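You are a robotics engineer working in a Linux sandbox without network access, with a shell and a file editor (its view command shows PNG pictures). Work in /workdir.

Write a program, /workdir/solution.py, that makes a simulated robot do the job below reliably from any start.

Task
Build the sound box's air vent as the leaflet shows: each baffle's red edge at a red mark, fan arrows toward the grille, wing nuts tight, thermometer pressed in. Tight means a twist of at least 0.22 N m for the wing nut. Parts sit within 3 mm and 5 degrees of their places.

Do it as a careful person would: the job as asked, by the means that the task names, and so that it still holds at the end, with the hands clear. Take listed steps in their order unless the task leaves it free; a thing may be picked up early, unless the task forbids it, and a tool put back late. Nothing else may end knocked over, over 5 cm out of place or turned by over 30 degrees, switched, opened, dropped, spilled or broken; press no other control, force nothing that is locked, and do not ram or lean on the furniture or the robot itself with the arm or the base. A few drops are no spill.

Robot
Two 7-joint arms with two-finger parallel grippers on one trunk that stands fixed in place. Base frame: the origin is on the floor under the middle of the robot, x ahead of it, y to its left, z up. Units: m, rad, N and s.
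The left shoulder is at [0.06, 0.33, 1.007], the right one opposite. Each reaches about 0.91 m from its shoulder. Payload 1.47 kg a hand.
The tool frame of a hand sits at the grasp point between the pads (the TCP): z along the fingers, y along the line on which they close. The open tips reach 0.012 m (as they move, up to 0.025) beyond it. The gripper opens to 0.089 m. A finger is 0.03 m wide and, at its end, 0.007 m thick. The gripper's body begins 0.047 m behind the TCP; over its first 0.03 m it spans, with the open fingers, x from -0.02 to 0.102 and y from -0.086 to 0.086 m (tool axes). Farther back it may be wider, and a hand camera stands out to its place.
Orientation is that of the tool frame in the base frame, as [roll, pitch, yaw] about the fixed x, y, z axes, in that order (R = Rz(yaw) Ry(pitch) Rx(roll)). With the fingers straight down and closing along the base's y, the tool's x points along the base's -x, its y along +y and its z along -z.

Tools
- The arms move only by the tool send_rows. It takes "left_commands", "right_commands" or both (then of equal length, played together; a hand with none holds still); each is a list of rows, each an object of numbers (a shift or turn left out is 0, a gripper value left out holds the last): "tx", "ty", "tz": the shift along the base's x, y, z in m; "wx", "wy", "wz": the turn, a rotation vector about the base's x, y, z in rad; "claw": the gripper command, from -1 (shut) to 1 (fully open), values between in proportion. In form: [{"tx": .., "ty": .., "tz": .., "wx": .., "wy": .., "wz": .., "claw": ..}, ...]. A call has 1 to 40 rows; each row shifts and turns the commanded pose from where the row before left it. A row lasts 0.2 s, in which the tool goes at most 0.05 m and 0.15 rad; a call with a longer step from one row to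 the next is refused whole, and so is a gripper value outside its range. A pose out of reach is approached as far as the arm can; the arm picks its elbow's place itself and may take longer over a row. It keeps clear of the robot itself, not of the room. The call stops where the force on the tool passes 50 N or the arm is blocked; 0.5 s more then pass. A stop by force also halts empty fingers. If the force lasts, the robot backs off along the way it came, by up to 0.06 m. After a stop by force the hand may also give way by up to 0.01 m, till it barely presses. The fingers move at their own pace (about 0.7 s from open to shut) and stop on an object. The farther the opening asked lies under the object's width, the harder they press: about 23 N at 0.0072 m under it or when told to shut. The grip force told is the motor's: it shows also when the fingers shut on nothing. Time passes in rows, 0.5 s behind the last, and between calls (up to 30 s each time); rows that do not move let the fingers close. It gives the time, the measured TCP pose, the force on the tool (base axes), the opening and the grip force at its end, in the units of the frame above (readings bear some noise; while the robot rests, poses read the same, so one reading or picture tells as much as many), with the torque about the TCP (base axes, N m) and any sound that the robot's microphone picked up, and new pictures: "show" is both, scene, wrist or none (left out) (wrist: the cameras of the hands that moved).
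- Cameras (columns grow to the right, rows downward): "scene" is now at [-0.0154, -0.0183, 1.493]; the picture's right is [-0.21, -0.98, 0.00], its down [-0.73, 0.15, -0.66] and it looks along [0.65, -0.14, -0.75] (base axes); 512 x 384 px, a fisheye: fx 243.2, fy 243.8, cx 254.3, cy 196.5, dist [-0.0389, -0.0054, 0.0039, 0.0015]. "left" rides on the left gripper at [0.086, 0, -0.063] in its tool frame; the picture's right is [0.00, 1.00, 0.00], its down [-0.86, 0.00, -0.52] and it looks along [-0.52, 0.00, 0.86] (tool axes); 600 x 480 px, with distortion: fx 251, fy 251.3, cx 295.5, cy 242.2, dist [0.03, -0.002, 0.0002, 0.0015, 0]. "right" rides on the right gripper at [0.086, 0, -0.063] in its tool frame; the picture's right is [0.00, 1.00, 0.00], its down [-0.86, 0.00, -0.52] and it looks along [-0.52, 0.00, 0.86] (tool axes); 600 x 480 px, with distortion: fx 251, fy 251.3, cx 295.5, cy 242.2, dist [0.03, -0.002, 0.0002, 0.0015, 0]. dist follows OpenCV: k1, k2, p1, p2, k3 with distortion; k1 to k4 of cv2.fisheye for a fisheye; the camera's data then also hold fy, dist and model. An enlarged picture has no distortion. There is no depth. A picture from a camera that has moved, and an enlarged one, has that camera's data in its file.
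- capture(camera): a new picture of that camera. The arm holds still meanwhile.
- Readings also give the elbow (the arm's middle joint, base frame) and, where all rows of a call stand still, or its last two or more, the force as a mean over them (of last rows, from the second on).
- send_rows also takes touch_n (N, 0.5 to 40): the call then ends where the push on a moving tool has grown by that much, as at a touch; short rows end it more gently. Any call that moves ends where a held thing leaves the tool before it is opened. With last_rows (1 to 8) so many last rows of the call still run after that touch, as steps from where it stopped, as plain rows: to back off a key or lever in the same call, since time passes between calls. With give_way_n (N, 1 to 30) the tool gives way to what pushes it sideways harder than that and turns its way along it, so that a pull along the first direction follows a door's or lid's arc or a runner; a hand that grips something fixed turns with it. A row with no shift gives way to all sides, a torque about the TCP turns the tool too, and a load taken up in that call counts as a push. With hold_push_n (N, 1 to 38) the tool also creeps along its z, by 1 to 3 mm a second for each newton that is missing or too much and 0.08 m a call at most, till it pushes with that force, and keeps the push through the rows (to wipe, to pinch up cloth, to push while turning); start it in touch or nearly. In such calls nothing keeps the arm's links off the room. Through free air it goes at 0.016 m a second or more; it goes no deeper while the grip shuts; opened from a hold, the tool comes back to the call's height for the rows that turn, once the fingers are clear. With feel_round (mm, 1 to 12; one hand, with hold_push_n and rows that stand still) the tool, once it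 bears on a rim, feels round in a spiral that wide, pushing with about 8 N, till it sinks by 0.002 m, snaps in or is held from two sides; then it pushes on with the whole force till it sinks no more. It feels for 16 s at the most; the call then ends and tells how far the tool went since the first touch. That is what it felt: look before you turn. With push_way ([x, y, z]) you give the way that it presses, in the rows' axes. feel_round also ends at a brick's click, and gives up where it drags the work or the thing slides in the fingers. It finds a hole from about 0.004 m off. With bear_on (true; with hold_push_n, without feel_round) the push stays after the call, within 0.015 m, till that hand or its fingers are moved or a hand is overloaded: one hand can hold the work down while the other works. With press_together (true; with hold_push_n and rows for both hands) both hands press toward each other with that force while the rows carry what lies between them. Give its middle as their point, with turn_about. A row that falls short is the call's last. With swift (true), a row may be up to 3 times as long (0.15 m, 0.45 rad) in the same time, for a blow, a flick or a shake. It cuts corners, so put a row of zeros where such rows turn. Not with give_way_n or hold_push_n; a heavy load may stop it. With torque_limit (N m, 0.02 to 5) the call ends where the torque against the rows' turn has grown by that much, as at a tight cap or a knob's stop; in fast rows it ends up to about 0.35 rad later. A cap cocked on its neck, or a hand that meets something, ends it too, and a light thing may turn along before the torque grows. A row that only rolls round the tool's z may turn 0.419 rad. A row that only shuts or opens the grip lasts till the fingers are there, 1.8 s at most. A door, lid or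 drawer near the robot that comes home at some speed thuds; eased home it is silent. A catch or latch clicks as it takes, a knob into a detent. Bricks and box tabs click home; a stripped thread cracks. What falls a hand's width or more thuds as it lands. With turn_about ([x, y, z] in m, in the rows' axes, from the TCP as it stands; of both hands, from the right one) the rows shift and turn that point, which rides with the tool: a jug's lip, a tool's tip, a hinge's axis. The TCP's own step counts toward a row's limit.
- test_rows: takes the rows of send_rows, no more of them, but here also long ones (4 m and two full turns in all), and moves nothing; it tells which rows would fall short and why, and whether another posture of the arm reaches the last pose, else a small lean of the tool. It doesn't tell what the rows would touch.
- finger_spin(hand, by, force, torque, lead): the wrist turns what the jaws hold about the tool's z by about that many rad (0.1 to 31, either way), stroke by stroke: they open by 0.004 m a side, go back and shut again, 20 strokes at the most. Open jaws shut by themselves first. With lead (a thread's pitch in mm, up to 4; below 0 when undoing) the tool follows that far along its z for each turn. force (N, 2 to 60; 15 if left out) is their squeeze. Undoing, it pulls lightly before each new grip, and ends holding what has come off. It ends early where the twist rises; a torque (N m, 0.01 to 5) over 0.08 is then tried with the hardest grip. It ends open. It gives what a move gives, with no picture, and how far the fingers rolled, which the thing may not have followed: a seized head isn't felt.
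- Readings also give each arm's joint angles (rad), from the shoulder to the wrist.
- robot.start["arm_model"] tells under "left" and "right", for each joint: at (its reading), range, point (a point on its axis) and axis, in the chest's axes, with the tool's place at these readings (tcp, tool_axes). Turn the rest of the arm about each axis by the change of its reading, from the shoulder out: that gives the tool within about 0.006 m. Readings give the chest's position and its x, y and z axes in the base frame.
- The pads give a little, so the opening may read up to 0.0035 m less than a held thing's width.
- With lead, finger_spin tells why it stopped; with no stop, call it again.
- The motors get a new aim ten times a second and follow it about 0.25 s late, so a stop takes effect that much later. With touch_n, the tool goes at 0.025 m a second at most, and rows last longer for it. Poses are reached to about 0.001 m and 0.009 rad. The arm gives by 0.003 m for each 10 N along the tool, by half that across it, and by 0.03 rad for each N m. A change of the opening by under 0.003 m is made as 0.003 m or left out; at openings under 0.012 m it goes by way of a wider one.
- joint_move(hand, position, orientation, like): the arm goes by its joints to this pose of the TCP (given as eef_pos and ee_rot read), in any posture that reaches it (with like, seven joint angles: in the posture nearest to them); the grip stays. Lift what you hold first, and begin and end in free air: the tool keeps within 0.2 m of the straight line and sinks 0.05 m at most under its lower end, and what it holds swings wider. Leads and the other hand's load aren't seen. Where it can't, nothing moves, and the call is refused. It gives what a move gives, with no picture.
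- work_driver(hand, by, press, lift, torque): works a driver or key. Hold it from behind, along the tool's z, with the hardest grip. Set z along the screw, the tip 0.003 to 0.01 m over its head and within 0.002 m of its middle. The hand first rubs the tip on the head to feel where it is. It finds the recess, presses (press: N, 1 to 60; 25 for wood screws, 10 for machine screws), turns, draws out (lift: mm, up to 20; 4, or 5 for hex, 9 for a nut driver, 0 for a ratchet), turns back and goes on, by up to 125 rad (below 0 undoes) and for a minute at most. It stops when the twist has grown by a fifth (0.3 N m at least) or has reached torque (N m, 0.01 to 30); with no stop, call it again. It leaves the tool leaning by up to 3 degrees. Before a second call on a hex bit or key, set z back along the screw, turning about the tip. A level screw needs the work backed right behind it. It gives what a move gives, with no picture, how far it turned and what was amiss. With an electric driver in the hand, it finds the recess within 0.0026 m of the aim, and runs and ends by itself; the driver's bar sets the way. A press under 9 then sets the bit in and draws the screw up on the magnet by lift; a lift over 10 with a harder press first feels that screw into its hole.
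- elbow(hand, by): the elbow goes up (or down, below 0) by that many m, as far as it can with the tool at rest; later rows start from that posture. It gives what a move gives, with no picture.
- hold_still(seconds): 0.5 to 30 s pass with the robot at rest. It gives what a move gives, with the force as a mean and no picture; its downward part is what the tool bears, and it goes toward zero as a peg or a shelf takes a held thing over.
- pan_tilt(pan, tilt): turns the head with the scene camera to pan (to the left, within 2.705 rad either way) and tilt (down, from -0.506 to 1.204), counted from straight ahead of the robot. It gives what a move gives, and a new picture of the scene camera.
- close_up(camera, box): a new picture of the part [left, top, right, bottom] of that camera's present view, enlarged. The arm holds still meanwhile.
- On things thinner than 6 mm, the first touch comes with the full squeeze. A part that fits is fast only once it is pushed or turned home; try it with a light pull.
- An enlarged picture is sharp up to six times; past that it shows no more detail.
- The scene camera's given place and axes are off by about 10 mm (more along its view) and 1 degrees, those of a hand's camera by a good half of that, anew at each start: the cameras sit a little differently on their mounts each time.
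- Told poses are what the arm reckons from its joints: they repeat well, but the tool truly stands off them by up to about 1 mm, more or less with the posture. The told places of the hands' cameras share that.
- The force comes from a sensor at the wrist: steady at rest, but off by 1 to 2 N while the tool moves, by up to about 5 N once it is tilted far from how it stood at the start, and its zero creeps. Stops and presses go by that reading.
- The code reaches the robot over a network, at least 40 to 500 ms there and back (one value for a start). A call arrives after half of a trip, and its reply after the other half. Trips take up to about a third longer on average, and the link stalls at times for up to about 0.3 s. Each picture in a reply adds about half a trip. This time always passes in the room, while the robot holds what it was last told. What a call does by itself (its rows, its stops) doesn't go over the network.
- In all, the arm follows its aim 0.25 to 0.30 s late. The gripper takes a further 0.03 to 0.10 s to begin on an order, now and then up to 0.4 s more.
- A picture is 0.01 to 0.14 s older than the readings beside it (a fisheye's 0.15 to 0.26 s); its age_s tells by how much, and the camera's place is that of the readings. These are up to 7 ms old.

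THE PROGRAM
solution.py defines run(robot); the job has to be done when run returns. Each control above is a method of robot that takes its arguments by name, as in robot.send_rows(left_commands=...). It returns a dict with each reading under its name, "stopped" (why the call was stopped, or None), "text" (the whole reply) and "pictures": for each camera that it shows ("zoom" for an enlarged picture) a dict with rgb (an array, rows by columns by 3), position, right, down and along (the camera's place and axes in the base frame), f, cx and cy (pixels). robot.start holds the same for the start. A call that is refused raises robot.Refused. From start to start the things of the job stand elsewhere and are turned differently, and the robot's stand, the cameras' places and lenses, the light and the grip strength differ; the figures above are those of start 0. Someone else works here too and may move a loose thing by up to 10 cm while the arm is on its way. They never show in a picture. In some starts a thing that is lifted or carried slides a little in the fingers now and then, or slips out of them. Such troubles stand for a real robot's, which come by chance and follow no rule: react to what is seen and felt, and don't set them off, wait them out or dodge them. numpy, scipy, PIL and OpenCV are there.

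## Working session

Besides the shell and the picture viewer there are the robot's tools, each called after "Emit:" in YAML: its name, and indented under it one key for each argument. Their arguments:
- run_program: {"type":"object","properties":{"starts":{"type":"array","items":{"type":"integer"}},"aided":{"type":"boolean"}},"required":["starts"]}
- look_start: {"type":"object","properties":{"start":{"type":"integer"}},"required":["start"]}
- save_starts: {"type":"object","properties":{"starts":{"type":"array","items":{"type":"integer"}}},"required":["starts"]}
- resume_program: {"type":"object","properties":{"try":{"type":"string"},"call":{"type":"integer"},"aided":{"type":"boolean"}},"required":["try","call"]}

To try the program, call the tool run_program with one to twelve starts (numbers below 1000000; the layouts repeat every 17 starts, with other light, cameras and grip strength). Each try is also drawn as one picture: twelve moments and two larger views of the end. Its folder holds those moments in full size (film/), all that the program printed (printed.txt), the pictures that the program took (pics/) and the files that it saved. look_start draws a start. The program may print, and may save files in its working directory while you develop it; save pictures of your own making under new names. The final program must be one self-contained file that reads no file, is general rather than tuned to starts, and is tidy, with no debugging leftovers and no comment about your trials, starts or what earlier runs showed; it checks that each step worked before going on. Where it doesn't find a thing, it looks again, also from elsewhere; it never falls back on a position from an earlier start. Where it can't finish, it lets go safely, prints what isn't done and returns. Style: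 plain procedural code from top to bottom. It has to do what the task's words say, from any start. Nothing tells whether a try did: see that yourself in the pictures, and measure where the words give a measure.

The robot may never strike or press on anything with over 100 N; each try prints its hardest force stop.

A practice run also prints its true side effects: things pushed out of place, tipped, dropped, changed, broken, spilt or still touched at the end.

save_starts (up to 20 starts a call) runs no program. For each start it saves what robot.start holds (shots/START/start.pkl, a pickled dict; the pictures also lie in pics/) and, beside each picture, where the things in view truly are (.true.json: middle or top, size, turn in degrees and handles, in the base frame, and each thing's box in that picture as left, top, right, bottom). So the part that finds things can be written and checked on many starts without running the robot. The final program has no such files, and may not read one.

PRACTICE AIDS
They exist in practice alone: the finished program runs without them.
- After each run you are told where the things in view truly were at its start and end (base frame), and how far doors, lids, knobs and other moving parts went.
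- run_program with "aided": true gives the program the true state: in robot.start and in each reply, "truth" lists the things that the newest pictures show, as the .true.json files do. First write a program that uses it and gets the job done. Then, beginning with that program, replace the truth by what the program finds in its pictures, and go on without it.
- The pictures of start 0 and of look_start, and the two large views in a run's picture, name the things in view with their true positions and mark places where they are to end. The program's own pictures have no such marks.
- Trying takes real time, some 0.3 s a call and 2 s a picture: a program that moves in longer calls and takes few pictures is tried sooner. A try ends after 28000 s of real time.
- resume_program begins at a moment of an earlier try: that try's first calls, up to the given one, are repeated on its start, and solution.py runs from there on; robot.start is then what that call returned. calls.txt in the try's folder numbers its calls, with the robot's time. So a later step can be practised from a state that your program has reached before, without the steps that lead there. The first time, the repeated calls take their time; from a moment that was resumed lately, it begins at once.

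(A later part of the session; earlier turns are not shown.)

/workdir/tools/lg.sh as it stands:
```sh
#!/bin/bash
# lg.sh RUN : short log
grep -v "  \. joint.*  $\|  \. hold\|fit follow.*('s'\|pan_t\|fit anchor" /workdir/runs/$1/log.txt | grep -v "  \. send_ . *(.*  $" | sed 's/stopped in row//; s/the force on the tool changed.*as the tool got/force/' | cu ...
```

Emit:
run_program:
  starts: [51,53,55,56,57,59,60,63,65,67]
  aided: true

```text
start 51: the program ran to its end; ended at 1318 s after 596 calls; force stops 0; side effects: none; picture: runs/029_start51/film.png
truly, at the start (base frame, m): plywood duct middle [0.694, -0.141, 0.79], turned -92.0 degrees; green grille middle [0.573, -0.469, 0.781], turned -91.0 degrees; fan middle [0.554, -0.638, 0.776], turned 155.0 degrees; baffle board middle [0.607, 0.282, 0.781], turned -119.0 degrees; baffle board middle [0.583, 0.238, 0.781], turned -119.0 degrees; baffle board middle [0.559, 0.195, 0.781], turned -119.0 degrees; baffle board middle [0.535, 0.151, 0.781], turned -119.0 degrees; dust filter middle [0.573, -0.409, 0.781], turned -91.0 degrees; duct lid middle [0.536, -0.136, 0.746], turned -94.0 degrees; wing nut middle [0.794, -0.401, 0.799], turned -11.0 degrees; wing nut middle [0.783, -0.455, 0.799], turned -11.0 degrees; dial thermometer middle [0.674, -0.64, 0.742], turned 171.0 degrees; baffle holder middle [0.571, 0.216, 0.741], turned -119.0 degrees; fan holder middle [0.573, -0.474, 0.741], turned -91.0 degrees
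truly, at the end (base frame, m): plywood duct middle [0.679, -0.133, 0.79], turned -89.0 degrees; baffle board middle [0.68, -0.173, 0.786], turned -89.0 degrees; baffle board middle [0.677, -0.077, 0.786], turned -89.0 degrees; baffle board middle [0.678, -0.125, 0.786], turned 91.0 degrees; baffle board middle [0.681, -0.222, 0.786], turned 91.0 degrees; dust filter middle [0.681, -0.269, 0.786], turned -89.0 degrees; duct lid middle [0.679, -0.133, 0.851], turned -89.0 degrees; wing nut middle [0.683, -0.32, 0.853], turned -125.0 degrees; wing nut middle [0.674, 0.054, 0.853], turned 119.0 degrees; dial thermometer middle [0.677, -0.053, 0.823], turned 127.0 degrees; fan holder middle [0.573, -0.474, 0.741], turned -91.0 degrees
The air vent is built.

start 53: the program ran to its end; ended at 1181 s after 553 calls; force stops 0; side effects: none; picture: runs/029_start53/film.png
truly, at the start (base frame, m): plywood duct middle [0.645, -0.036, 0.79], turned -104.0 degrees; green grille middle [0.522, -0.385, 0.781], turned -95.0 degrees; fan middle [0.516, -0.45, 0.78], turned 85.0 degrees; baffle board middle [0.548, 0.39, 0.781], turned -114.0 degrees; baffle board middle [0.528, 0.344, 0.781], turned -114.0 degrees; baffle board middle [0.508, 0.299, 0.781], turned -114.0 degrees; baffle board middle [0.488, 0.253, 0.781], turned -114.0 degrees; dust filter middle [0.528, -0.326, 0.781], turned -95.0 degrees; duct lid middle [0.435, -0.01, 0.746], turned -90.0 degrees; wing nut middle [0.657, -0.315, 0.799], turned -6.0 degrees; wing nut middle [0.65, -0.37, 0.799], turned -6.0 degrees; dial thermometer middle [0.8, -0.312, 0.742], turned 174.0 degrees; baffle holder middle [0.518, 0.321, 0.741], turned -114.0 degrees; fan holder middle [0.522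, -0.39, 0.741], turned -95.0 degrees; wing nut holder middle [0.65, -0.374, 0.762], turned -96.0 degrees
truly, at the end (base frame, m): plywood duct middle [0.646, -0.037, 0.79], turned -105.0 degrees; baffle board middle [0.624, -0.122, 0.786], turned 75.0 degrees; baffle board middle [0.649, -0.029, 0.786], turned 75.0 degrees; baffle board middle [0.637, -0.076, 0.786], turned -104.0 degrees; baffle board middle [0.66, 0.018, 0.786], turned -105.0 degrees; dust filter middle [0.613, -0.168, 0.786], turned -105.0 degrees; duct lid middle [0.647, -0.037, 0.851], turned -105.0 degrees; wing nut middle [0.599, -0.218, 0.853], turned 49.0 degrees; wing nut middle [0.693, 0.144, 0.853], turned 133.0 degrees; dial thermometer middle [0.667, 0.04, 0.823], turned 80.0 degrees; fan holder middle [0.522, -0.39, 0.741], turned -96.0 degrees
The air vent is built.

start 55: the program ran to its end; ended at 1443 s after 711 calls; force stops 0; side effects: none; picture: runs/029_start55/film.png
truly, at the start (base frame, m): plywood duct middle [0.599, 0.008, 0.79], turned -93.0 degrees; green grille middle [0.53, -0.33, 0.781], turned -90.0 degrees; fan middle [0.506, -0.53, 0.776], turned -11.0 degrees; baffle board middle [0.579, 0.444, 0.781], turned -61.0 degrees; baffle board middle [0.604, 0.401, 0.781], turned -61.0 degrees; baffle board middle [0.628, 0.357, 0.781], turned -61.0 degrees; baffle board middle [0.652, 0.313, 0.781], turned -61.0 degrees; dust filter middle [0.53, -0.27, 0.781], turned -90.0 degrees; duct lid middle [0.452, 0.002, 0.746], turned -91.0 degrees; wing nut middle [0.64, -0.266, 0.799], turned 1.0 degrees; dial thermometer middle [0.784, -0.374, 0.742], turned 119.0 degrees; baffle holder middle [0.616, 0.379, 0.741], turned -61.0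 degrees; fan holder middle [0.53, -0.335, 0.741], turned -90.0 degrees
truly, at the end (base frame, m): plywood duct middle [0.599, 0.006, 0.79], turned -93.0 degrees; baffle board middle [0.603, 0.062, 0.786], turned -93.0 degrees; baffle board middle [0.598, -0.035, 0.786], turned -93.0 degrees; baffle board middle [0.6, 0.014, 0.786], turned 87.0 degrees; baffle board middle [0.595, -0.082, 0.786], turned 87.0 degrees; dust filter middle [0.593, -0.13, 0.786], turned -93.0 degrees; duct lid middle [0.6, 0.006, 0.851], turned -93.0 degrees; wing nut middle [0.591, -0.181, 0.853], turned -141.0 degrees; wing nut middle [0.608, 0.193, 0.853], turned 47.0 degrees; dial thermometer middle [0.604, 0.086, 0.823], turned 58.0 degrees
Trouble: the thermometer is not where it was
The air vent is built.

start 56: the program ran to its end; ended at 1793 s after 850 calls; force stops 0; side effects: none; picture: runs/029_start56/film.png
truly, at the start (base frame, m): plywood duct middle [0.699, -0.002, 0.79], turned -79.0 degrees; green grille middle [0.574, -0.333, 0.781], turned -93.0 degrees; fan middle [0.641, -0.465, 0.776], turned -102.0 degrees; baffle board middle [0.664, 0.45, 0.781], turned -105.0 degrees; baffle board middle [0.651, 0.402, 0.781], turned -105.0 degrees; baffle board middle [0.638, 0.354, 0.781], turned -105.0 degrees; baffle board middle [0.624, 0.306, 0.781], turned -105.0 degrees; dust filter middle [0.578, -0.273, 0.781], turned -93.0 degrees; duct lid middle [0.493, -0.02, 0.746], turned -88.0 degrees; wing nut middle [0.716, -0.255, 0.799], turned -3.0 degrees; fan holder middle [0.574, -0.338, 0.741], turned -93.0 degrees; wing nut holder middle [0.713, -0.315, 0.762], turned -93.0 degrees
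truly, at the end (base frame, m): plywood duct middle [0.689, 0.0, 0.79], turned -82.0 degrees; baffle board middle [0.7, -0.087, 0.786], turned 98.0 degrees; baffle board middle [0.689, 0.007, 0.786], turned 98.0 degrees; baffle board middle [0.696, -0.039, 0.786], turned -82.0 degrees; dust filter middle [0.708, -0.135, 0.786], turned -82.0 degrees; duct lid middle [0.689, 0.0, 0.851], turned -82.0 degrees; wing nut middle [0.717, -0.229, 0.794], turned -31.0 degrees; dial thermometer middle [0.886, -0.356, 0.742], turned -79.0 degrees
Trouble: the wing nut slipped out of the fingers
Trouble: the wing nut is nowhere to be seen
Trouble: no hand can bring the wing nut to its place
Trouble: no hand can bring the wing nut to its place
Trouble: no hand can bring the wing nut to its place
Trouble: no hand can bring the wing nut to its place
Not done: a wing nut is not tight; the thermometer is not pressed in

start 57: the program ran to its end; ended at 1023 s after 556 calls; force stops 0; side effects: none; picture: runs/029_start57/film.png
truly, at the start (base frame, m): plywood duct middle [0.706, -0.009, 0.79], turned -74.0 degrees; green grille middle [0.544, -0.372, 0.781], turned -91.0 degrees; fan middle [0.667, -0.495, 0.776], turned -45.0 degrees; baffle board middle [0.506, 0.425, 0.781], turned -84.0 degrees; baffle board middle [0.512, 0.376, 0.781], turned -84.0 degrees; baffle board middle [0.517, 0.326, 0.781], turned -84.0 degrees; baffle board middle [0.523, 0.276, 0.781], turned -84.0 degrees; dust filter middle [0.546, -0.312, 0.781], turned -91.0 degrees; duct lid middle [0.496, -0.01, 0.746], turned -93.0 degrees; wing nut middle [0.707, -0.262, 0.799], turned -5.0 degrees; wing nut middle [0.703, -0.317, 0.799], turned -5.0 degrees; dial thermometer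 middle [0.835, -0.387, 0.742], turned -33.0 degrees; baffle holder middle [0.515, 0.351, 0.741], turned -84.0 degrees
truly, at the end (base frame, m): plywood duct middle [0.686, -0.019, 0.79], turned -80.0 degrees; baffle board middle [0.685, -0.011, 0.786], turned 100.0 degrees; baffle board middle [0.702, -0.106, 0.786], turned 99.0 degrees; baffle board middle [0.694, -0.059, 0.786], turned -81.0 degrees; baffle board middle [0.677, 0.035, 0.786], turned -80.0 degrees; dust filter middle [0.71, -0.152, 0.786], turned -80.0 degrees; duct lid middle [0.686, -0.02, 0.851], turned -80.0 degrees; wing nut middle [0.718, -0.203, 0.853], turned 16.0 degrees; wing nut middle [0.654, 0.165, 0.853], turned -108.0 degrees; dial thermometer middle [0.672, 0.059, 0.823], turned 94.0 degrees
The air vent is built.

start 59: the program ran to its end; ended at 1038 s after 530 calls; force stops 0; side effects: none; picture: runs/029_start59/film.png
truly, at the start (base frame, m): plywood duct middle [0.589, -0.161, 0.79], turned -94.0 degrees; green grille middle [0.438, -0.52, 0.781], turned -87.0 degrees; fan middle [0.604, -0.66, 0.776], turned -7.0 degrees; baffle board middle [0.581, 0.305, 0.781], turned -62.0 degrees; baffle board middle [0.605, 0.261, 0.781], turned -62.0 degrees; baffle board middle [0.628, 0.217, 0.781], turned -62.0 degrees; baffle board middle [0.652, 0.172, 0.781], turned -62.0 degrees; dust filter middle [0.435, -0.46, 0.781], turned -87.0 degrees; duct lid middle [0.418, -0.07, 0.746], turned -91.0 degrees; wing nut middle [0.61, -0.41, 0.799], turned 0.0 degrees; wing nut middle [0.61, -0.465, 0.799], turned 0.0 degrees; dial thermometer middle [0.817, -0.54, 0.742], turned 134.0 degrees; baffle holder middle [0.617, 0.239, 0.741], turned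 -62.0 degrees
truly, at the end (base frame, m): plywood duct middle [0.589, -0.162, 0.79], turned -94.0 degrees; baffle board middle [0.593, -0.106, 0.786], turned -94.0 degrees; baffle board middle [0.589, -0.154, 0.786], turned 86.0 degrees; baffle board middle [0.587, -0.202, 0.786], turned -93.0 degrees; baffle board middle [0.585, -0.25, 0.786], turned 86.0 degrees; dust filter middle [0.581, -0.297, 0.786], turned -94.0 degrees; duct lid middle [0.59, -0.162, 0.851], turned -94.0 degrees; wing nut middle [0.578, -0.348, 0.853], turned 60.0 degrees; wing nut middle [0.601, 0.025, 0.853], turned -129.0 degrees; dial thermometer middle [0.595, -0.082, 0.823], turned 81.0 degrees; fan holder middle [0.439, -0.525, 0.741], turned -87.0 degrees
The air vent is built.

start 60: the program ran to its end; ended at 2811 s after 1239 calls; force stops 0; side effects: none; picture: runs/029_start60/film.png
truly, at the start (base frame, m): plywood duct middle [0.717, 0.014, 0.79], turned -87.0 degrees; green grille middle [0.631, -0.322, 0.781], turned -89.0 degrees; fan middle [0.53, -0.383, 0.776], turned 156.0 degrees; baffle board middle [0.731, 0.422, 0.781], turned -98.0 degrees; baffle board middle [0.724, 0.372, 0.781], turned -98.0 degrees; baffle board middle [0.716, 0.323, 0.781], turned -98.0 degrees; baffle board middle [0.709, 0.274, 0.781], turned -98.0 degrees; dust filter middle [0.631, -0.262, 0.781], turned -89.0 degrees; duct lid middle [0.549, 0.011, 0.746], turned -88.0 degrees; wing nut middle [0.751, -0.248, 0.799], turned -2.0 degrees; wing nut middle [0.748, -0.303, 0.799], turned -2.0 degrees; dial thermometer middle [0.714, -0.499, 0.742], turned 81.0 degrees; fan holder middle [0.631, -0.327, 0.741], turned -89.0 degrees
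truly, at the end (base frame, m): plywood duct middle [0.707, 0.013, 0.79], turned -90.0 degrees; green grille middle [0.707, 0.164, 0.786], turned -90.0 degrees; fan middle [0.707, 0.121, 0.785], turned -90.0 degrees; baffle board middle [0.708, -0.027, 0.786], turned -90.0 degrees; baffle board middle [0.707, -0.074, 0.786], turned 91.0 degrees; baffle board middle [0.707, 0.069, 0.786], turned -90.0 degrees; baffle board middle [0.707, 0.022, 0.786], turned 90.0 degrees; dust filter middle [0.708, -0.122, 0.786], turned -90.0 degrees; duct lid middle [0.707, 0.013, 0.851], turned -90.0 degrees; wing nut middle [0.707, 0.2, 0.853], turned -36.0 degrees; wing nut middle [0.611, -0.034, 0.735], turned -4.0 degrees; dial thermometer middle [0.714, -0.499, 0.742], turned 81.0 degrees
Trouble: the fingers did not close on the wing nut
Trouble: the fingers did not close on the wing nut
Trouble: the wing nut could not be taken the right way
Trouble: the wing nut could not be taken the right way
Trouble: the wing nut could not be taken the right way
Trouble: the wing nut could not be taken the right way
Trouble: the wing nut could not be taken the right way
Not done: a wing nut is not tight; the thermometer is not pressed in

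start 63: the program ran to its end; ended at 1159 s after 552 calls; force stops 0; side effects: none; picture: runs/029_start63/film.png
truly, at the start (base frame, m): plywood duct middle [0.63, -0.056, 0.79], turned -92.0 degrees; green grille middle [0.546, -0.385, 0.781], turned -88.0 degrees; fan middle [0.43, -0.358, 0.776], turned -161.0 degrees; baffle board middle [0.571, 0.369, 0.781], turned -92.0 degrees; baffle board middle [0.569, 0.319, 0.781], turned -92.0 degrees; baffle board middle [0.567, 0.269, 0.781], turned -92.0 degrees; baffle board middle [0.565, 0.219, 0.781], turned -92.0 degrees; dust filter middle [0.544, -0.325, 0.781], turned -88.0 degrees; duct lid middle [0.484, -0.027, 0.746], turned -88.0 degrees; wing nut middle [0.667, -0.311, 0.799], turned 21.0 degrees; wing nut middle [0.687, -0.363, 0.799], turned 21.0 degrees; dial thermometer middle [0.73, -0.474, 0.742], turned 108.0 degrees; baffle holder middle [0.568, 0.294, 0.741], turned -92.0 degrees; fan holder middle [0.546, -0.39, 0.741], turned -88.0 degrees
truly, at the end (base frame, m): plywood duct middle [0.63, -0.057, 0.79], turned -92.0 degrees; baffle board middle [0.633, -0.001, 0.786], turned -92.0 degrees; baffle board middle [0.629, -0.097, 0.786], turned -92.0 degrees; baffle board middle [0.626, -0.144, 0.786], turned 87.0 degrees; baffle board middle [0.63, -0.049, 0.786], turned 88.0 degrees; dust filter middle [0.624, -0.192, 0.786], turned -93.0 degrees; duct lid middle [0.631, -0.057, 0.851], turned -92.0 degrees; wing nut middle [0.622, -0.243, 0.853], turned 50.0 degrees; dial thermometer middle [0.634, 0.023, 0.823], turned 102.0 degrees
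The air vent is built.

start 65: the program ran to its end; ended at 1097 s after 558 calls; force stops 0; side effects: none; picture: runs/029_start65/film.png
truly, at the start (base frame, m): plywood duct middle [0.642, -0.043, 0.79], turned 79.0 degrees; green grille middle [0.555, -0.377, 0.781], turned -88.0 degrees; fan middle [0.457, -0.508, 0.776], turned 70.0 degrees; baffle board middle [0.603, 0.367, 0.781], turned -91.0 degrees; baffle board middle [0.602, 0.317, 0.781], turned -91.0 degrees; baffle board middle [0.601, 0.267, 0.781], turned -91.0 degrees; baffle board middle [0.601, 0.217, 0.781], turned -91.0 degrees; dust filter middle [0.553, -0.317, 0.781], turned -88.0 degrees; duct lid middle [0.451, -0.03, 0.746], turned 97.0 degrees; wing nut middle [0.692, -0.35, 0.799], turned -6.0 degrees; dial thermometer middle [0.787, -0.519, 0.769], turned 32.0 degrees; baffle holder middle [0.602, 0.292, 0.741], turned -91.0 degrees; fan holder middle [0.555, -0.382, 0.741], turned -88.0 degrees; wing nut holder middle [0.686, -0.41, 0.762], turned -96.0 degrees
truly, at the end (base frame, m): plywood duct middle [0.643, -0.043, 0.79], turned 78.0 degrees; green grille middle [0.614, -0.189, 0.786], turned -102.0 degrees; fan middle [0.622, -0.148, 0.785], turned 79.0 degrees; baffle board middle [0.651, -0.003, 0.786], turned 78.0 degrees; baffle board middle [0.632, -0.097, 0.786], turned 78.0 degrees; baffle board middle [0.642, -0.05, 0.786], turned -102.0 degrees; baffle board middle [0.661, 0.044, 0.786], turned -102.0 degrees; duct lid middle [0.644, -0.043, 0.851], turned 79.0 degrees; wing nut middle [0.606, -0.226, 0.853], turned 54.0 degrees; wing nut middle [0.68, 0.141, 0.853], turned 135.0 degrees; dial thermometer middle [0.628, -0.121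, 0.823], turned -67.0 degrees
The air vent is built.

start 67: the program ran to its end; ended at 1054 s after 518 calls; force stops 0; side effects: none; picture: runs/029_start67/film.png
truly, at the start (base frame, m): plywood duct middle [0.586, -0.137, 0.79], turned -87.0 degrees; green grille middle [0.353, -0.479, 0.781], turned -90.0 degrees; fan middle [0.353, -0.544, 0.78], turned 90.0 degrees; baffle board middle [0.57, 0.274, 0.781], turned -127.0 degrees; baffle board middle [0.54, 0.234, 0.781], turned -127.0 degrees; baffle board middle [0.509, 0.194, 0.781], turned -127.0 degrees; baffle board middle [0.479, 0.154, 0.781], turned -127.0 degrees; dust filter middle [0.353, -0.419, 0.781], turned -90.0 degrees; duct lid middle [0.389, -0.122, 0.746], turned -95.0 degrees; wing nut middle [0.589, -0.413, 0.799], turned -2.0 degrees; wing nut middle [0.587, -0.468, 0.799], turned -2.0 degrees; dial thermometer middle [0.702, -0.59, 0.742], turned -50.0 degrees; baffle holder middle [0.525, 0.214, 0.741], turned -127.0 degrees; fan holder middle [0.353, -0.484, 0.741], turned -90.0 degrees; wing nut holder middle [0.587, -0.473, 0.762], turned -92.0 degrees
truly, at the end (base frame, m): plywood duct middle [0.586, -0.137, 0.79], turned -88.0 degrees; baffle board middle [0.586, -0.13, 0.786], turned 92.0 degrees; baffle board middle [0.584, -0.082, 0.786], turned -88.0 degrees; baffle board middle [0.588, -0.177, 0.786], turned -88.0 degrees; baffle board middle [0.59, -0.225, 0.786], turned 92.0 degrees; dust filter middle [0.592, -0.273, 0.786], turned -88.0 degrees; duct lid middle [0.585, -0.137, 0.851], turned -88.0 degrees; wing nut middle [0.593, -0.324, 0.853], turned 47.0 degrees; wing nut middle [0.579, 0.05, 0.853], turned -121.0 degrees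; dial thermometer middle [0.582, -0.057, 0.823], turned -161.0 degrees; fan holder middle [0.353, -0.483, 0.741], turned -90.0 degrees; wing nut holder middle [0.587, -0.473, 0.762], turned -92.0 degrees
The air vent is built.
```

```bash
cd /workdir; for d in runs/029*; do echo $d $(tail -1 $d/printed.txt | cut -c1-80); grep -h "TROUBLE\|REFUSED" $d/log.txt | cut -c1-150 | head -8; done
```

```text
runs/029_start51 The air vent is built.
runs/029_start53 The air vent is built.
runs/029_start55 The air vent is built.
[571 1102] TROUBLE the thermometer is not where it was
runs/029_start56 Not done: a wing nut is not tight; the thermometer is not pressed in
[467 972] TROUBLE the wing nut slipped out of the fingers
[728 1534] TROUBLE the wing nut is nowhere to be seen
[812 1707] TROUBLE no hand can bring the wing nut to its place
[824 1725] TROUBLE no hand can bring the wing nut to its place
[835 1747] TROUBLE no hand can bring the wing nut to its place
[846 1771] TROUBLE no hand can bring the wing nut to its place
runs/029_start57 The air vent is built.
[526 960] REFUSED joint_move it found no way there; nothing moved
runs/029_start59 The air vent is built.
runs/029_start60 Not done: a wing nut is not tight; the thermometer is not pressed in
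[352 850] TROUBLE the fingers did not close on the wing nut
[532 1235] TROUBLE the fingers did not close on the wing nut
[683 1578] TROUBLE the wing nut could not be taken the right way
[821 1882] TROUBLE the wing nut could not be taken the right way
[959 2188] TROUBLE the wing nut could not be taken the right way
[1097 2490] TROUBLE the wing nut could not be taken the right way
[1235 2797] TROUBLE the wing nut could not be taken the right way
runs/029_start63 The air vent is built.
runs/029_start65 The air vent is built.
runs/029_start67 The air vent is built.
```

```bash
cd /workdir; awk '/STEP 9/{f=1} f' runs/029_start56/log.txt | head -32 | sed 's/stopped in row//; s/the force on the tool changed.*as the tool got/force/' | cut -c1-210; tools/lg.sh 029_start56 150 | awk '/467 972/{f=1} f' | grep -v "fit follow" | cut -c1-170 | head -60
```

```text
[453 943] STEP 9 screw_on_nut () real 1523 cpu 222 MB 270
[453 943] PLAN  wing nut 1 right to duct cost 0.5 grasp (24.5 -0.0 28.2 | 180.0 0.0 180.0) 0.2s
[454 947]   . joint l  (525.4 493.3 996.5 | 175.8 7.0 -2.3) F [-0.1, -0.7, -0.4] M [0.09, -0.02, 0.0] w 12.8 g 0.1  
[455 950]   . joint l  (299.6 600.3 1059.8 | 179.8 19.9 115.0) F [-0.2, -0.3, -0.4] M [0.02, -0.04, 0.03] w 12.8 g 0.1  
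[456 951]   . hold_ l  (300.1 600.3 1059.8 | 179.8 19.8 114.8) F [-0.2, -0.5, -0.2] M [0.05, -0.04, 0.03] w 12.8 g 0.1  
[457 953]   . send_ l  (299.8 600.2 1060.2 | 179.9 20.0 114.8) F [0.0, -0.3, -0.3] M [0.02, -0.02, 0.01] w 88.4 g 0.0  
[458 954]   . send_ r  (299.9 -600.0 1059.4 | -179.9 19.9 -114.9) F [-0.4, -0.5, -0.2] M [0.07, -0.07, -0.01] w 20.4 g 0.0  
[459 957]   . joint r  (530.4 -527.1 992.2 | -176.2 8.9 -59.9) F [-0.4, -0.5, -0.3] M [0.08, -0.07, -0.01] w 20.4 g 0.0  
[460 958]   . joint r  (690.5 -253.0 877.0 | 179.9 0.4 -2.1) F [-0.4, 0.5, -0.3] M [-0.06, -0.05, 0.0] w 20.4 g 0.1  
[461 960]   . hold_ r  (691.3 -254.0 878.1 | 179.9 0.2 -2.2) F [-0.5, -0.1, -0.6] M [0.01, -0.09, 0.0] w 20.4 g 0.0  
[462 960] fit follow wing nut 1 [('r', 462)] share 0.95 d (0.1 -0.1 0.0 | -0.0 0.0 -0.1) ERR(-0.1 1.1 -0.5 yaw 1 tilt 0/0)
[463 963]   . send_ r {'touch_n': 6} (691.2 -252.8 862.8 | 179.9 0.2 -2.2) F [0.2, 0.0, -0.2] M [0.0, 0.02, 0.0] w 20.4 g 0.0  
[464 966]   . send_ r {'touch_n': 4} (691.1 -252.9 817.4 | 179.9 0.2 -2.2) F [0.2, -0.1, -0.1] M [0.01, 0.02, 0.01] w 20.4 g 0.1  
[465 968]   . send_ r  (691.1 -252.9 817.5 | 179.9 0.2 -2.2) F [0.0, -0.2, -0.2] M [0.02, -0.01, 0.01] w 3.2 g 25.2  
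[466 970]   . send_ r {'touch_n': 12} (691.3 -253.0 848.0 | 179.9 0.2 -2.2) F [0.0, 0.0, -0.3] M [0.0, -0.01, 0.0] w 3.2 g 25.1  
[467 972]   . send_ r  (691.5 -253.0 867.8 | 179.9 0.2 -2.2) F [-0.1, 0.0, -0.1] M [-0.01, -0.02, 0.0] w 0.0 g 21.0 STOP  3 (right hand): the held thing left the tool 
[467 972] TROUBLE the wing nut slipped out of the fingers
[468 973]   . send_ r  (691.4 -253.0 867.6 | 179.9 0.2 -2.2) F [0.0, -0.1, 0.0] M [0.02, 0.0, -0.01] w 12.8 g 0.0  
[469 975]   . send_ r  (691.3 -252.8 908.0 | 179.9 0.2 -2.2) F [0.2, -0.4, -0.2] M [0.06, 0.03, 0.01] w 12.8 g 0.1  
[470 976]   . joint r  (529.0 -525.0 1007.0 | -175.8 9.4 -59.3) F [-0.4, -0.4, 0.3] M [0.04, -0.05, -0.01] w 12.8 g 0.1  
[471 978]   . joint r  (299.8 -600.2 1060.0 | -179.7 20.1 -115.0) F [0.0, -0.4, -0.3] M [0.08, -0.02, 0.01] w 12.8 g 0.1  
[472 980]   . hold_ r  (300.0 -600.2 1059.9 | -179.8 19.9 -114.8) F [-0.1, -0.3, -0.6] M [0.07, -0.05, 0.0] w 12.8 g 0.0  
[473 981]   . send_ r  (300.0 -600.2 1060.0 | -179.8 19.9 -114.8) F [-0.1, -0.5, -0.1] M [0.07, -0.04, 0.01] w 88.4 g 0.1  
[474 982]   . joint l  (299.5 599.8 1060.4 | 179.9 20.0 114.8) F [-0.5, -0.4, -0.4] M [0.02, -0.09, 0.04] w 88.4 g 0.1  
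[475 984]   . hold_ l  (299.5 599.8 1060.4 | 179.9 20.0 114.8) F [-0.4, -0.4, -0.3] M [0.03, -0.08, 0.03] w 88.4 g 0.0  
[476 985]   . pan_t l {'pan': -0.12, 'tilt': 0.85} (299.5 599.8 1060.4 | 179.9 20.0 114.8) F [-0.5, -0.4, -0.3] M [0.02, -0.1, 0.04] w 88.4 g 0.1  
[482 985] fit follow duct [('s', 482)] share 0.95 d (-0.7 1.4 0.2 | -0.2 -0.1 0.2) ERR(0.0 1.2 -0.0 yaw 0 tilt 0/0)
[482 985] fit follow leaflet [('s', 482)] share 0.66 d (-0.2 0.0 0.1 | -0.0 -0.0 -0.0) 
[482 985] fit follow nut holder [('s', 482)] share 0.90 d (0.7 -0.1 -0.2 | -0.0 -0.2 0.0) 
[482 985] fit follow rack 1 [('s', 482)] share 0.94 d (0.1 -0.0 -0.2 | 0.1 0.1 0.0) 
[482 985] fit follow rack 2 [('s', 482)] share 0.89 d (-0.5 0.3 -0.2 | 0.2 0.4 0.2) 
[482 985] fit follow thermometer [('s', 482)] share 0.57 d (-0.1 -0.1 -0.0 | -0.0 0.0 -0.6) ERR(3.9 5.2 -0.8 yaw 10 tilt 73/73)
[467 972]   . send_ r  (691.5 -253.0 867.8 | 179.9 0.2 -2.2) F [-0.1, 0.0, -0.1] M [-0.01, -0.02, 0.0] w 0.0 g 21.0 STOP  3 (right hand): the held thi
[467 972] TROUBLE the wing nut slipped out of the fingers
[482 985] SEARCH thermometer [482] ['0.58', '0.58', '0.43'] (859.9 -361.7 751.5 | 72.7 0.0 -69.3) ERR(3.4 5.4 -0.3 yaw 10 tilt 73/73) 3.0s
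[482 985] SEARCH thermometer [482] ['0.58', '0.58', '0.43'] (859.9 -361.7 751.5 | 72.7 0.0 -69.3) ERR(3.4 5.4 -0.3 yaw 10 tilt 73/73) 2.8s
[494 1020] SEARCH wing nut 1 [488, 491, 494] ['0.30', '0.30', '0.26'] (713.7 -238.0 797.3 | 112.0 -0.0 150.6) ERR(1.0 -1.3 -0.3 yaw 2 tilt 112/126) 9.
[494 1020] SEARCH wing nut 1 [488, 491, 494] ['0.36', '0.25', '0.19'] (712.4 -238.1 795.3 | 106.9 6.2 150.3) ERR(0.2 -1.4 -1.4 yaw 1 tilt 107/126) 13.
[506 1050] SEARCH wing nut 1 [500, 503, 506] ['0.40', '0.35', '0.33'] (712.1 -237.8 795.9 | 112.0 0.0 147.4) ERR(-0.2 -1.4 -1.7 yaw -2 tilt 112/126) 8
[506 1050] SEARCH wing nut 1 [500, 503, 506] ['0.39', '0.35', '0.29'] (855.5 -171.7 727.0 | -47.5 16.1 -128.6) ERR(142.9 51.5 -60.9 yaw 82 tilt 49/126
[518 1079] SEARCH wing nut 1 [512, 515, 518] ['0.10', '0.05', '0.03'] (718.7 -235.7 796.9 | 112.0 0.0 172.3) ERR(2.9 2.1 -0.6 yaw 23 tilt 112/126) 3.5
[518 1079] SEARCH wing nut 1 [512, 515, 518] ['0.14', '0.13', '0.12'] (520.0 -320.7 756.2 | -60.1 69.2 -152.1) ERR(-197.0 -101.1 -36.1 yaw 59 tilt 80/
[530 1104] SEARCH wing nut 1 [524, 527, 530] ['0.39', '0.36', '0.20'] (869.9 -159.9 737.7 | 112.0 -0.0 -94.0) ERR(144.1 69.7 -59.8 yaw -63 tilt 112/12
[530 1104] SEARCH wing nut 1 [524, 527, 530] ['0.32', '0.30', '0.29'] (859.0 -119.8 729.3 | 39.5 16.3 115.3) ERR(146.6 113.6 -57.6 yaw -34 tilt 42/126
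[543 1130] SEARCH wing nut 1 [537, 540, 543] ['0.14', '0.00', '0.00'] (846.5 -171.2 736.8 | 112.0 0.0 69.2) ERR(137.8 54.7 -60.8 yaw -80 tilt 112/126)
[543 1130] SEARCH wing nut 1 [537, 540, 543] ['0.42', '0.36', '0.32'] (877.0 -38.5 734.7 | -65.6 -26.6 81.7) ERR(151.2 190.0 -55.8 yaw -67 tilt 68/126
[556 1157] SEARCH wing nut 1 [550, 553, 556] ['0.14', '0.12', '0.10'] (872.1 -184.6 736.9 | 112.0 -0.0 -112.8) ERR(147.0 47.8 -60.7 yaw -82 tilt 112/1
[556 1157] SEARCH wing nut 1 [550, 553, 556] ['0.35', '0.23', '0.23'] (925.9 -30.0 825.6 | -61.0 -41.1 55.6) ERR(200.3 201.2 35.1 yaw 87 tilt 69/126) 
[569 1184] SEARCH wing nut 1 [563, 566, 569] ['0.08', '0.06', '0.06'] (930.4 -303.5 797.0 | 112.0 -0.0 -9.3) ERR(212.0 -83.1 -0.6 yaw 22 tilt 112/126)
[569 1184] SEARCH wing nut 1 [563, 566, 569] ['0.10', '0.09', '0.09'] (912.1 -234.0 748.6 | -163.0 -5.9 175.5) ERR(193.9 -7.7 -54.4 yaw 27 tilt 162/12
[581 1208] SEARCH wing nut 1 [575, 578, 581] ['0.06', '0.06', '0.03'] (620.8 9.8 736.8 | 112.0 -0.0 97.6) ERR(-87.5 239.9 -60.7 yaw -51 tilt 112/126) 
[581 1208] SEARCH wing nut 1 [575, 578, 581] ['0.41', '0.35', '0.35'] (627.0 5.6 745.4 | 157.7 28.1 85.2) ERR(-86.8 230.1 -56.4 yaw -64 tilt 145/126) 
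[597 1244] SEARCH wing nut 1 [589, 594, 597] ['0.04', '0.00', '0.00'] (651.5 -128.3 736.9 | 112.0 -0.0 147.9) ERR(-60.8 108.1 -60.6 yaw -1 tilt 112/12
[597 1244] SEARCH wing nut 1 [589, 594, 597] ['0.05', '0.04', '0.03'] (625.8 -27.7 852.5 | -38.3 75.8 -37.9) ERR(-81.9 201.5 60.3 yaw -7 tilt 79/126) 
[609 1271] SEARCH wing nut 1 [603, 606, 609] ['0.00', '0.00', '0.00'] (643.5 -327.4 758.8 | 112.0 0.0 -93.5) ERR(-82.3 -97.8 -38.8 yaw -63 tilt 112/12
[609 1271] SEARCH wing nut 1 [603, 606, 609] ['0.19', '0.15', '0.11'] (629.1 -389.7 753.7 | 157.1 42.6 71.6) ERR(-86.2 -167.5 -46.8 yaw -77 tilt 133/1
[621 1297] SEARCH wing nut 1 [615, 618, 621] ['0.00', '0.00', '0.00'] (598.1 -448.9 736.8 | 112.0 0.0 -2.3) ERR(-119.2 -228.7 -60.8 yaw 29 tilt 112/12
[621 1297] SEARCH wing nut 1 [615, 618, 621] ['0.20', '0.18', '0.10'] (505.9 -301.9 761.1 | 153.2 -45.0 106.5) ERR(-208.7 -65.9 -38.9 yaw -43 tilt 129
[633 1324] SEARCH wing nut 1 [627, 630, 633] ['0.03', '0.00', '0.00'] (605.2 -38.2 758.8 | 112.0 0.0 98.7) ERR(-103.1 192.1 -38.8 yaw -50 tilt 112/126
[633 1324] SEARCH wing nut 1 [627, 630, 633] ['0.39', '0.13', '0.12'] (517.5 -281.7 751.8 | -164.2 -22.5 -109.0) ERR(-198.2 -56.8 -50.6 yaw -78 tilt 1
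[645 1350] SEARCH wing nut 1 [639, 642, 645] ['0.04', '0.04', '0.03'] (638.1 -160.4 736.6 | 112.0 -0.0 96.7) ERR(-70.2 69.6 -61.0 yaw -52 tilt 112/126
[645 1350] SEARCH wing nut 1 [639, 642, 645] ['0.05', '0.04', '0.03'] (649.7 -186.2 754.3 | -175.3 -30.6 121.0) ERR(-70.4 46.5 -47.8 yaw -28 tilt 149/
[657 1374] SEARCH wing nut 1 [651, 654, 657] ['0.03', '0.02', '0.00'] (554.6 -222.3 735.9 | 112.0 -0.0 177.6) ERR(-162.1 15.5 -61.7 yaw 29 tilt 112/12
[657 1374] SEARCH wing nut 1 [651, 654, 657] ['0.21', '0.18', '0.14'] (502.5 -344.3 757.7 | -156.0 -11.5 -100.1) ERR(-211.0 -117.7 -44.8 yaw -69 tilt 
[669 1405] SEARCH wing nut 1 [663, 666, 669] ['0.04', '0.03', '0.00'] (902.0 165.4 758.8 | 112.0 -0.0 -69.4) ERR(176.8 391.3 -38.8 yaw -38 tilt 112/12
[669 1405] SEARCH wing nut 1 [663, 666, 669] ['0.03', '0.00', '0.00'] (914.1 153.1 709.1 | 65.4 26.3 -146.1) ERR(190.8 388.3 -81.3 yaw 65 tilt 68/126)
[682 1433] SEARCH wing nut 1 [676, 679, 682] ['0.00', '0.00', '0.00'] (751.5 -315.7 730.0 | 0.0 0.0 -114.8) ERR(34.5 -86.7 -54.5 yaw -84 tilt 0/126) 2
[682 1433] SEARCH wing nut 1 [676, 679, 682] ['0.12', '0.11', '0.08'] (737.7 -456.8 813.6 | 166.7 -1.3 -96.3) ERR(18.5 -227.7 10.4 yaw -65 tilt 167/12
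[693 1456] SEARCH wing nut 1 [687, 690, 693] ['0.00', '0.00', '0.00'] (599.5 171.9 736.8 | 112.0 0.0 103.8) ERR(-108.9 403.0 -60.8 yaw -45 tilt 112/12
[693 1456] SEARCH wing nut 1 [687, 690, 693] ['0.10', '0.09', '0.04'] (567.8 284.3 791.4 | 164.5 33.9 -112.1) ERR(-149.6 519.0 -10.2 yaw -81 tilt 143/
[705 1483] SEARCH wing nut 1 [699, 702, 705] ['0.13', '0.06', '0.04'] (456.2 -594.4 737.0 | 112.0 -0.0 9.4) ERR(-259.4 -374.1 -60.6 yaw 40 tilt 112/12
[705 1483] SEARCH wing nut 1 [699, 702, 705] ['0.20', '0.20', '0.17'] (475.7 -638.1 825.8 | 172.0 -14.7 137.9) ERR(-242.2 -406.5 22.7 yaw -11 tilt 163
[716 1508] SEARCH wing nut 1 [710, 713, 716] ['0.02', '0.00', '0.00'] (596.5 168.7 736.9 | 112.0 -0.0 94.7) ERR(-111.7 398.4 -60.6 yaw -54 tilt 112/12
[716 1508] SEARCH wing nut 1 [710, 713, 716] ['0.07', '0.04', '0.03'] (435.8 77.9 862.7 | -151.6 74.3 -151.1) ERR(-272.0 306.8 66.4 yaw 60 tilt 104/12
[728 1534] SEARCH wing nut 1 [722, 725, 728] ['0.00', '0.00', '0.00'] (506.1 -407.7 730.0 | 0.0 0.0 125.0) ERR(-210.9 -178.7 -54.5 yaw -24 tilt 0/126)
[728 1534] SEARCH wing nut 1 [722, 725, 728] ['0.09', '0.07', '0.07'] (451.5 -617.7 855.3 | 168.1 -15.5 -99.9) ERR(-267.8 -390.8 52.3 yaw -69 tilt 161
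[728 1534] TROUBLE the wing nut is nowhere to be seen
[739 1553] SEARCH thermometer [739] ['0.58', '0.58', '0.42'] (859.6 -361.6 751.7 | 72.7 0.0 -69.3) ERR(3.1 5.6 -0.1 yaw 10 tilt 73/73) 2.9s
[739 1553] SEARCH thermometer [739] ['0.58', '0.58', '0.42'] (859.6 -361.6 751.7 | 72.7 0.0 -69.3) ERR(3.1 5.6 -0.1 yaw 10 tilt 73/73) 1.8s
[751 1588] SEARCH wing nut 1 [745, 748, 751] ['0.39', '0.31', '0.28'] (864.1 -219.2 738.5 | 112.0 -0.0 -90.5) ERR(138.3 9.9 -59.1 yaw -60 tilt 112/126
[751 1588] SEARCH wing nut 1 [745, 748, 751] ['0.44', '0.36', '0.31'] (852.7 -242.2 728.2 | 76.4 7.6 136.0) ERR(141.9 -6.4 -63.6 yaw -13 tilt 77/126) 
[763 1614] SEARCH wing nut 1 [757, 760, 763] ['0.16', '0.10', '0.10'] (953.1 -227.4 758.9 | 112.0 -0.0 -4.2) ERR(235.4 -7.2 -38.7 yaw 27 tilt 112/126)
[763 1614] SEARCH wing nut 1 [757, 760, 763] ['0.17', '0.15', '0.13'] (953.5 -228.2 743.0 | 61.1 -21.7 -4.9) ERR(234.1 -7.3 -46.8 yaw 26 tilt 63/126) 
[775 1636] SEARCH wing nut 1 [769, 772, 775] ['0.32', '0.32', '0.31'] (865.1 -206.7 736.9 | 112.0 0.0 -93.8) ERR(139.3 22.8 -60.7 yaw -63 tilt 112/126
[775 1636] SEARCH wing nut 1 [769, 772, 775] ['0.46', '0.36', '0.29'] (851.7 -214.4 729.3 | 52.7 -15.5 48.8) ERR(139.3 8.5 -59.2 yaw 80 tilt 54/126) 4
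[787 1660] SEARCH wing nut 1 [781, 784, 787] ['0.09', '0.04', '0.03'] (710.4 -232.8 790.1 | 0.0 0.0 49.1) ERR(-6.6 -3.8 5.6 yaw 80 tilt 0/126) 2.3s
[787 1660] SEARCH wing nut 1 [781, 784, 787] ['0.24', '0.23', '0.23'] (631.1 -294.3 776.2 | 166.8 18.5 83.8) ERR(-84.0 -68.5 -26.6 yaw -65 tilt 157/12
[799 1684] SEARCH wing nut 1 [793, 796, 799] ['0.27', '0.15', '0.14'] (872.2 -125.5 738.0 | 112.0 0.0 -94.0) ERR(146.4 104.1 -59.5 yaw -63 tilt 112/12
[799 1684] SEARCH wing nut 1 [793, 796, 799] ['0.38', '0.30', '0.28'] (879.0 -69.7 729.4 | -75.9 -11.1 72.5) ERR(153.1 161.6 -62.3 yaw -77 tilt 76/126
[812 1707] SEARCH wing nut 1 [806, 809, 812] ['0.08', '0.07', '0.00'] (864.3 -189.1 796.8 | 112.0 0.0 -80.9) ERR(138.6 38.5 -0.8 yaw -50 tilt 112/126)
[812 1707] SEARCH wing nut 1 [806, 809, 812] ['0.62', '0.12', '0.10'] (875.6 -97.8 739.1 | -67.1 -17.4 87.8) ERR(149.8 130.4 -51.4 yaw -61 tilt 68/126
[812 1707] STEP 9 screw_on_nut () real 2288 cpu 493 MB 273
```

```bash
cd /workdir; awk '/STEP 8/{f=1} f' runs/029_start60/log.txt | grep -v "hold_" | head -42 | sed 's/stopped in row//; s/the force on the tool changed.*as the tool got/force/' | cut -c1-190
```

```text
[315 765] STEP 8 screw_on_nut () real 1329 cpu 201 MB 270
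[315 765] PLAN  wing nut 1 right to None cost 1.0 grasp (-17.5 -0.0 31.9 | 180.0 -20.0 180.0) 3.0s
[316 771]   . joint l  (601.8 450.7 1019.4 | 163.9 0.2 11.6) F [0.0, 0.1, 0.4] M [-0.01, 0.0, -0.01] w 27.6 g 0.0  
[317 774]   . joint l  (299.6 600.1 1060.1 | 179.9 19.9 115.0) F [-0.1, 0.6, 0.1] M [-0.07, 0.01, -0.02] w 27.6 g 0.0  
[319 777]   . send_ l  (300.0 599.9 1060.1 | 179.9 19.8 114.8) F [-0.1, 0.4, 0.1] M [-0.04, 0.0, -0.01] w 88.3 g 0.1  
[320 779]   . send_ r  (300.6 -599.6 1060.0 | 179.9 20.0 -114.9) F [0.9, -0.3, 0.1] M [0.05, 0.12, 0.05] w 19.5 g 0.0  
[321 782]   . joint r  (544.1 -568.6 979.1 | -172.9 -0.3 -62.1) F [0.6, -0.2, 0.1] M [0.05, 0.09, 0.02] w 19.5 g 0.1  
[322 783]   . joint r  (744.1 -302.8 877.5 | 179.8 -19.8 -2.4) F [0.7, -0.4, 0.3] M [0.08, 0.1, 0.02] w 19.5 g 0.0  
[324 785] fit follow wing nut 1 [('r', 324)] share 0.98 d (0.0 0.2 -0.0 | 0.0 -0.0 -0.0) ERR(-0.4 0.5 0.1 yaw -1 tilt 0/0)
[325 788]   . send_ r {'touch_n': 6} (749.1 -303.3 864.2 | -180.0 -20.1 -2.5) F [0.5, -0.1, 0.0] M [0.01, 0.07, 0.01] w 19.5 g 0.1  
[326 791]   . send_ r {'touch_n': 4} (764.8 -304.1 821.3 | -180.0 -20.1 -2.5) F [0.8, -0.4, -0.1] M [0.07, 0.1, 0.03] w 19.5 g 0.0  
[327 793]   . send_ r  (764.7 -304.0 821.3 | -180.0 -20.1 -2.5) F [0.9, -0.1, -0.2] M [0.05, 0.1, 0.02] w 3.1 g 24.5  
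[328 796]   . send_ r {'touch_n': 12} (765.0 -304.5 852.0 | -180.0 -20.1 -2.5) F [0.7, -0.4, -0.5] M [0.08, 0.07, 0.02] w 3.1 g 25.0  
[329 798]   . send_ r  (764.6 -304.8 871.9 | -180.0 -20.1 -2.5) F [0.8, -0.4, -0.6] M [0.08, 0.07, 0.02] w 3.1 g 25.1  
[330 800]   . joint r  (764.5 -304.7 931.3 | -180.0 -20.1 -2.5) F [1.0, -0.1, -0.1] M [0.03, 0.14, 0.01] w 3.1 g 24.7  
[331 804]   . joint r  (559.7 -17.0 956.5 | -179.9 -20.1 -89.9) F [1.1, 0.2, -0.4] M [-0.03, 0.14, -0.06] w 3.1 g 25.1  
[332 806]   . joint r  (560.4 -16.8 817.2 | -179.8 -20.1 -89.9) F [0.7, 0.3, -0.2] M [-0.04, 0.09, -0.03] w 3.1 g 25.0  
[334 810]   . send_ r {'touch_n': 5} (559.9 -16.9 788.9 | -179.9 -20.1 -89.9) F [0.8, 0.1, -0.3] M [-0.01, 0.11, -0.03] w 3.1 g 25.0  
[335 814]   . send_ r {'touch_n': 5} (560.3 -16.7 761.5 | -179.8 -19.9 -89.8) F [1.2, 0.4, 0.2] M [-0.04, 0.17, -0.05] w 3.1 g 24.7 STOP  12 (right hand): force 
[335 814] LOWER wing nut 1 -0.2
[336 815]   . send_ r  (560.3 -16.7 761.4 | -179.8 -19.9 -89.8) F [1.1, 0.2, -0.2] M [-0.03, 0.15, -0.05] w 12.7 g 0.1  
[337 817]   . send_ r  (560.5 -2.7 799.0 | -179.8 -19.9 -89.8) F [1.2, 0.3, -0.5] M [-0.06, 0.16, -0.06] w 12.7 g 0.0  
[337 817] PLAN  wing nut 1 left to duct cost 0.4 grasp (24.5 -0.0 28.2 | 180.0 0.0 180.0) 0.3s
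[338 819]   . joint r  (560.0 -2.9 858.1 | -179.8 -19.8 -89.8) F [0.9, 0.3, -0.5] M [-0.05, 0.11, -0.05] w 12.7 g 0.0  
[339 821]   . joint r  (539.9 -415.6 981.6 | 167.4 -1.3 -104.2) F [1.3, 0.0, 0.1] M [0.01, 0.17, 0.0] w 12.7 g 0.1  
[340 824]   . joint r  (300.2 -600.0 1060.0 | -180.0 20.1 -114.9) F [0.9, -0.4, 0.4] M [0.05, 0.13, 0.05] w 12.7 g 0.0  
[342 828]   . send_ r  (300.0 -600.2 1059.8 | -180.0 20.1 -114.9) F [0.7, -0.5, 0.4] M [0.07, 0.11, 0.05] w 88.7 g 0.1  
[343 830]   . send_ l  (300.4 599.7 1060.4 | 179.9 19.8 114.8) F [-0.4, 0.6, 0.3] M [-0.06, -0.03, 0.0] w 20.1 g 0.0  
[344 833]   . joint l  (541.6 418.3 955.2 | 172.5 5.6 14.3) F [-0.2, 0.5, 0.3] M [-0.05, -0.03, 0.0] w 20.1 g 0.0  
[345 836]   . joint l  (559.8 25.8 818.3 | -180.0 -0.1 -89.9) F [-0.2, 0.5, 0.5] M [-0.07, -0.01, -0.01] w 20.1 g 0.0  
[347 838] fit follow wing nut 1 [('l', 347)] share 0.92 d (-0.7 -0.3 -0.0 | -0.0 -0.0 -0.3) ERR(-0.7 -0.1 0.5 yaw -1 tilt 0/0)
[348 841]   . send_ l {'touch_n': 6} (559.2 24.9 803.2 | 180.0 -0.1 -90.5) F [-0.2, 0.4, 0.4] M [-0.05, -0.01, -0.01] w 20.1 g 0.1  
[349 845]   . send_ l {'touch_n': 4} (559.7 24.9 758.5 | 180.0 -0.1 -90.4) F [-0.2, 0.5, 0.5] M [-0.06, -0.01, -0.01] w 20.1 g 0.0  
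[350 846]   . send_ l  (559.7 24.9 758.7 | 180.0 -0.1 -90.4) F [-0.3, 0.3, 0.5] M [-0.03, -0.04, -0.01] w 0.0 g 21.2  
[351 848]   . send_ l  (559.7 24.9 758.7 | 180.0 -0.1 -90.4) F [-0.2, 0.3, 0.6] M [-0.04, -0.03, -0.01] w 20.1 g 0.0  
[352 850]   . send_ l  (559.2 25.1 818.9 | 180.0 -0.1 -90.5) F [-0.5, 0.3, 0.3] M [-0.04, -0.06, -0.01] w 20.1 g 0.1  
[352 850] TROUBLE the fingers did not close on the wing nut
[353 851]   . joint r  (300.1 -600.0 1059.9 | 180.0 20.1 -114.8) F [0.6, -0.9, 0.1] M [0.14, 0.08, 0.06] w 88.7 g 0.0  
[355 855]   . joint l  (541.5 418.7 954.6 | 172.2 5.5 14.0) F [0.2, 0.2, 0.6] M [-0.01, 0.02, -0.01] w 20.1 g 0.1  
[356 858]   . joint l  (300.3 599.6 1060.0 | 179.8 20.1 115.2) F [-0.3, 0.5, 0.3] M [-0.04, -0.01, 0.0] w 20.1 g 0.0  
[358 862]   . send_ l  (300.6 599.5 1060.0 | 179.8 20.0 115.1) F [-0.2, 0.4, 0.3] M [-0.03, -0.01, -0.01] w 88.7 g 0.0  
[359 863]   . pan_t l {'pan': -0.12, 'tilt': 0.85} (300.6 599.5 1060.0 | 179.8 20.0 115.1) F [-0.3, 0.3, 0.5] M [-0.01, -0.02, 0.0] w 88.7 g 0.0  
```

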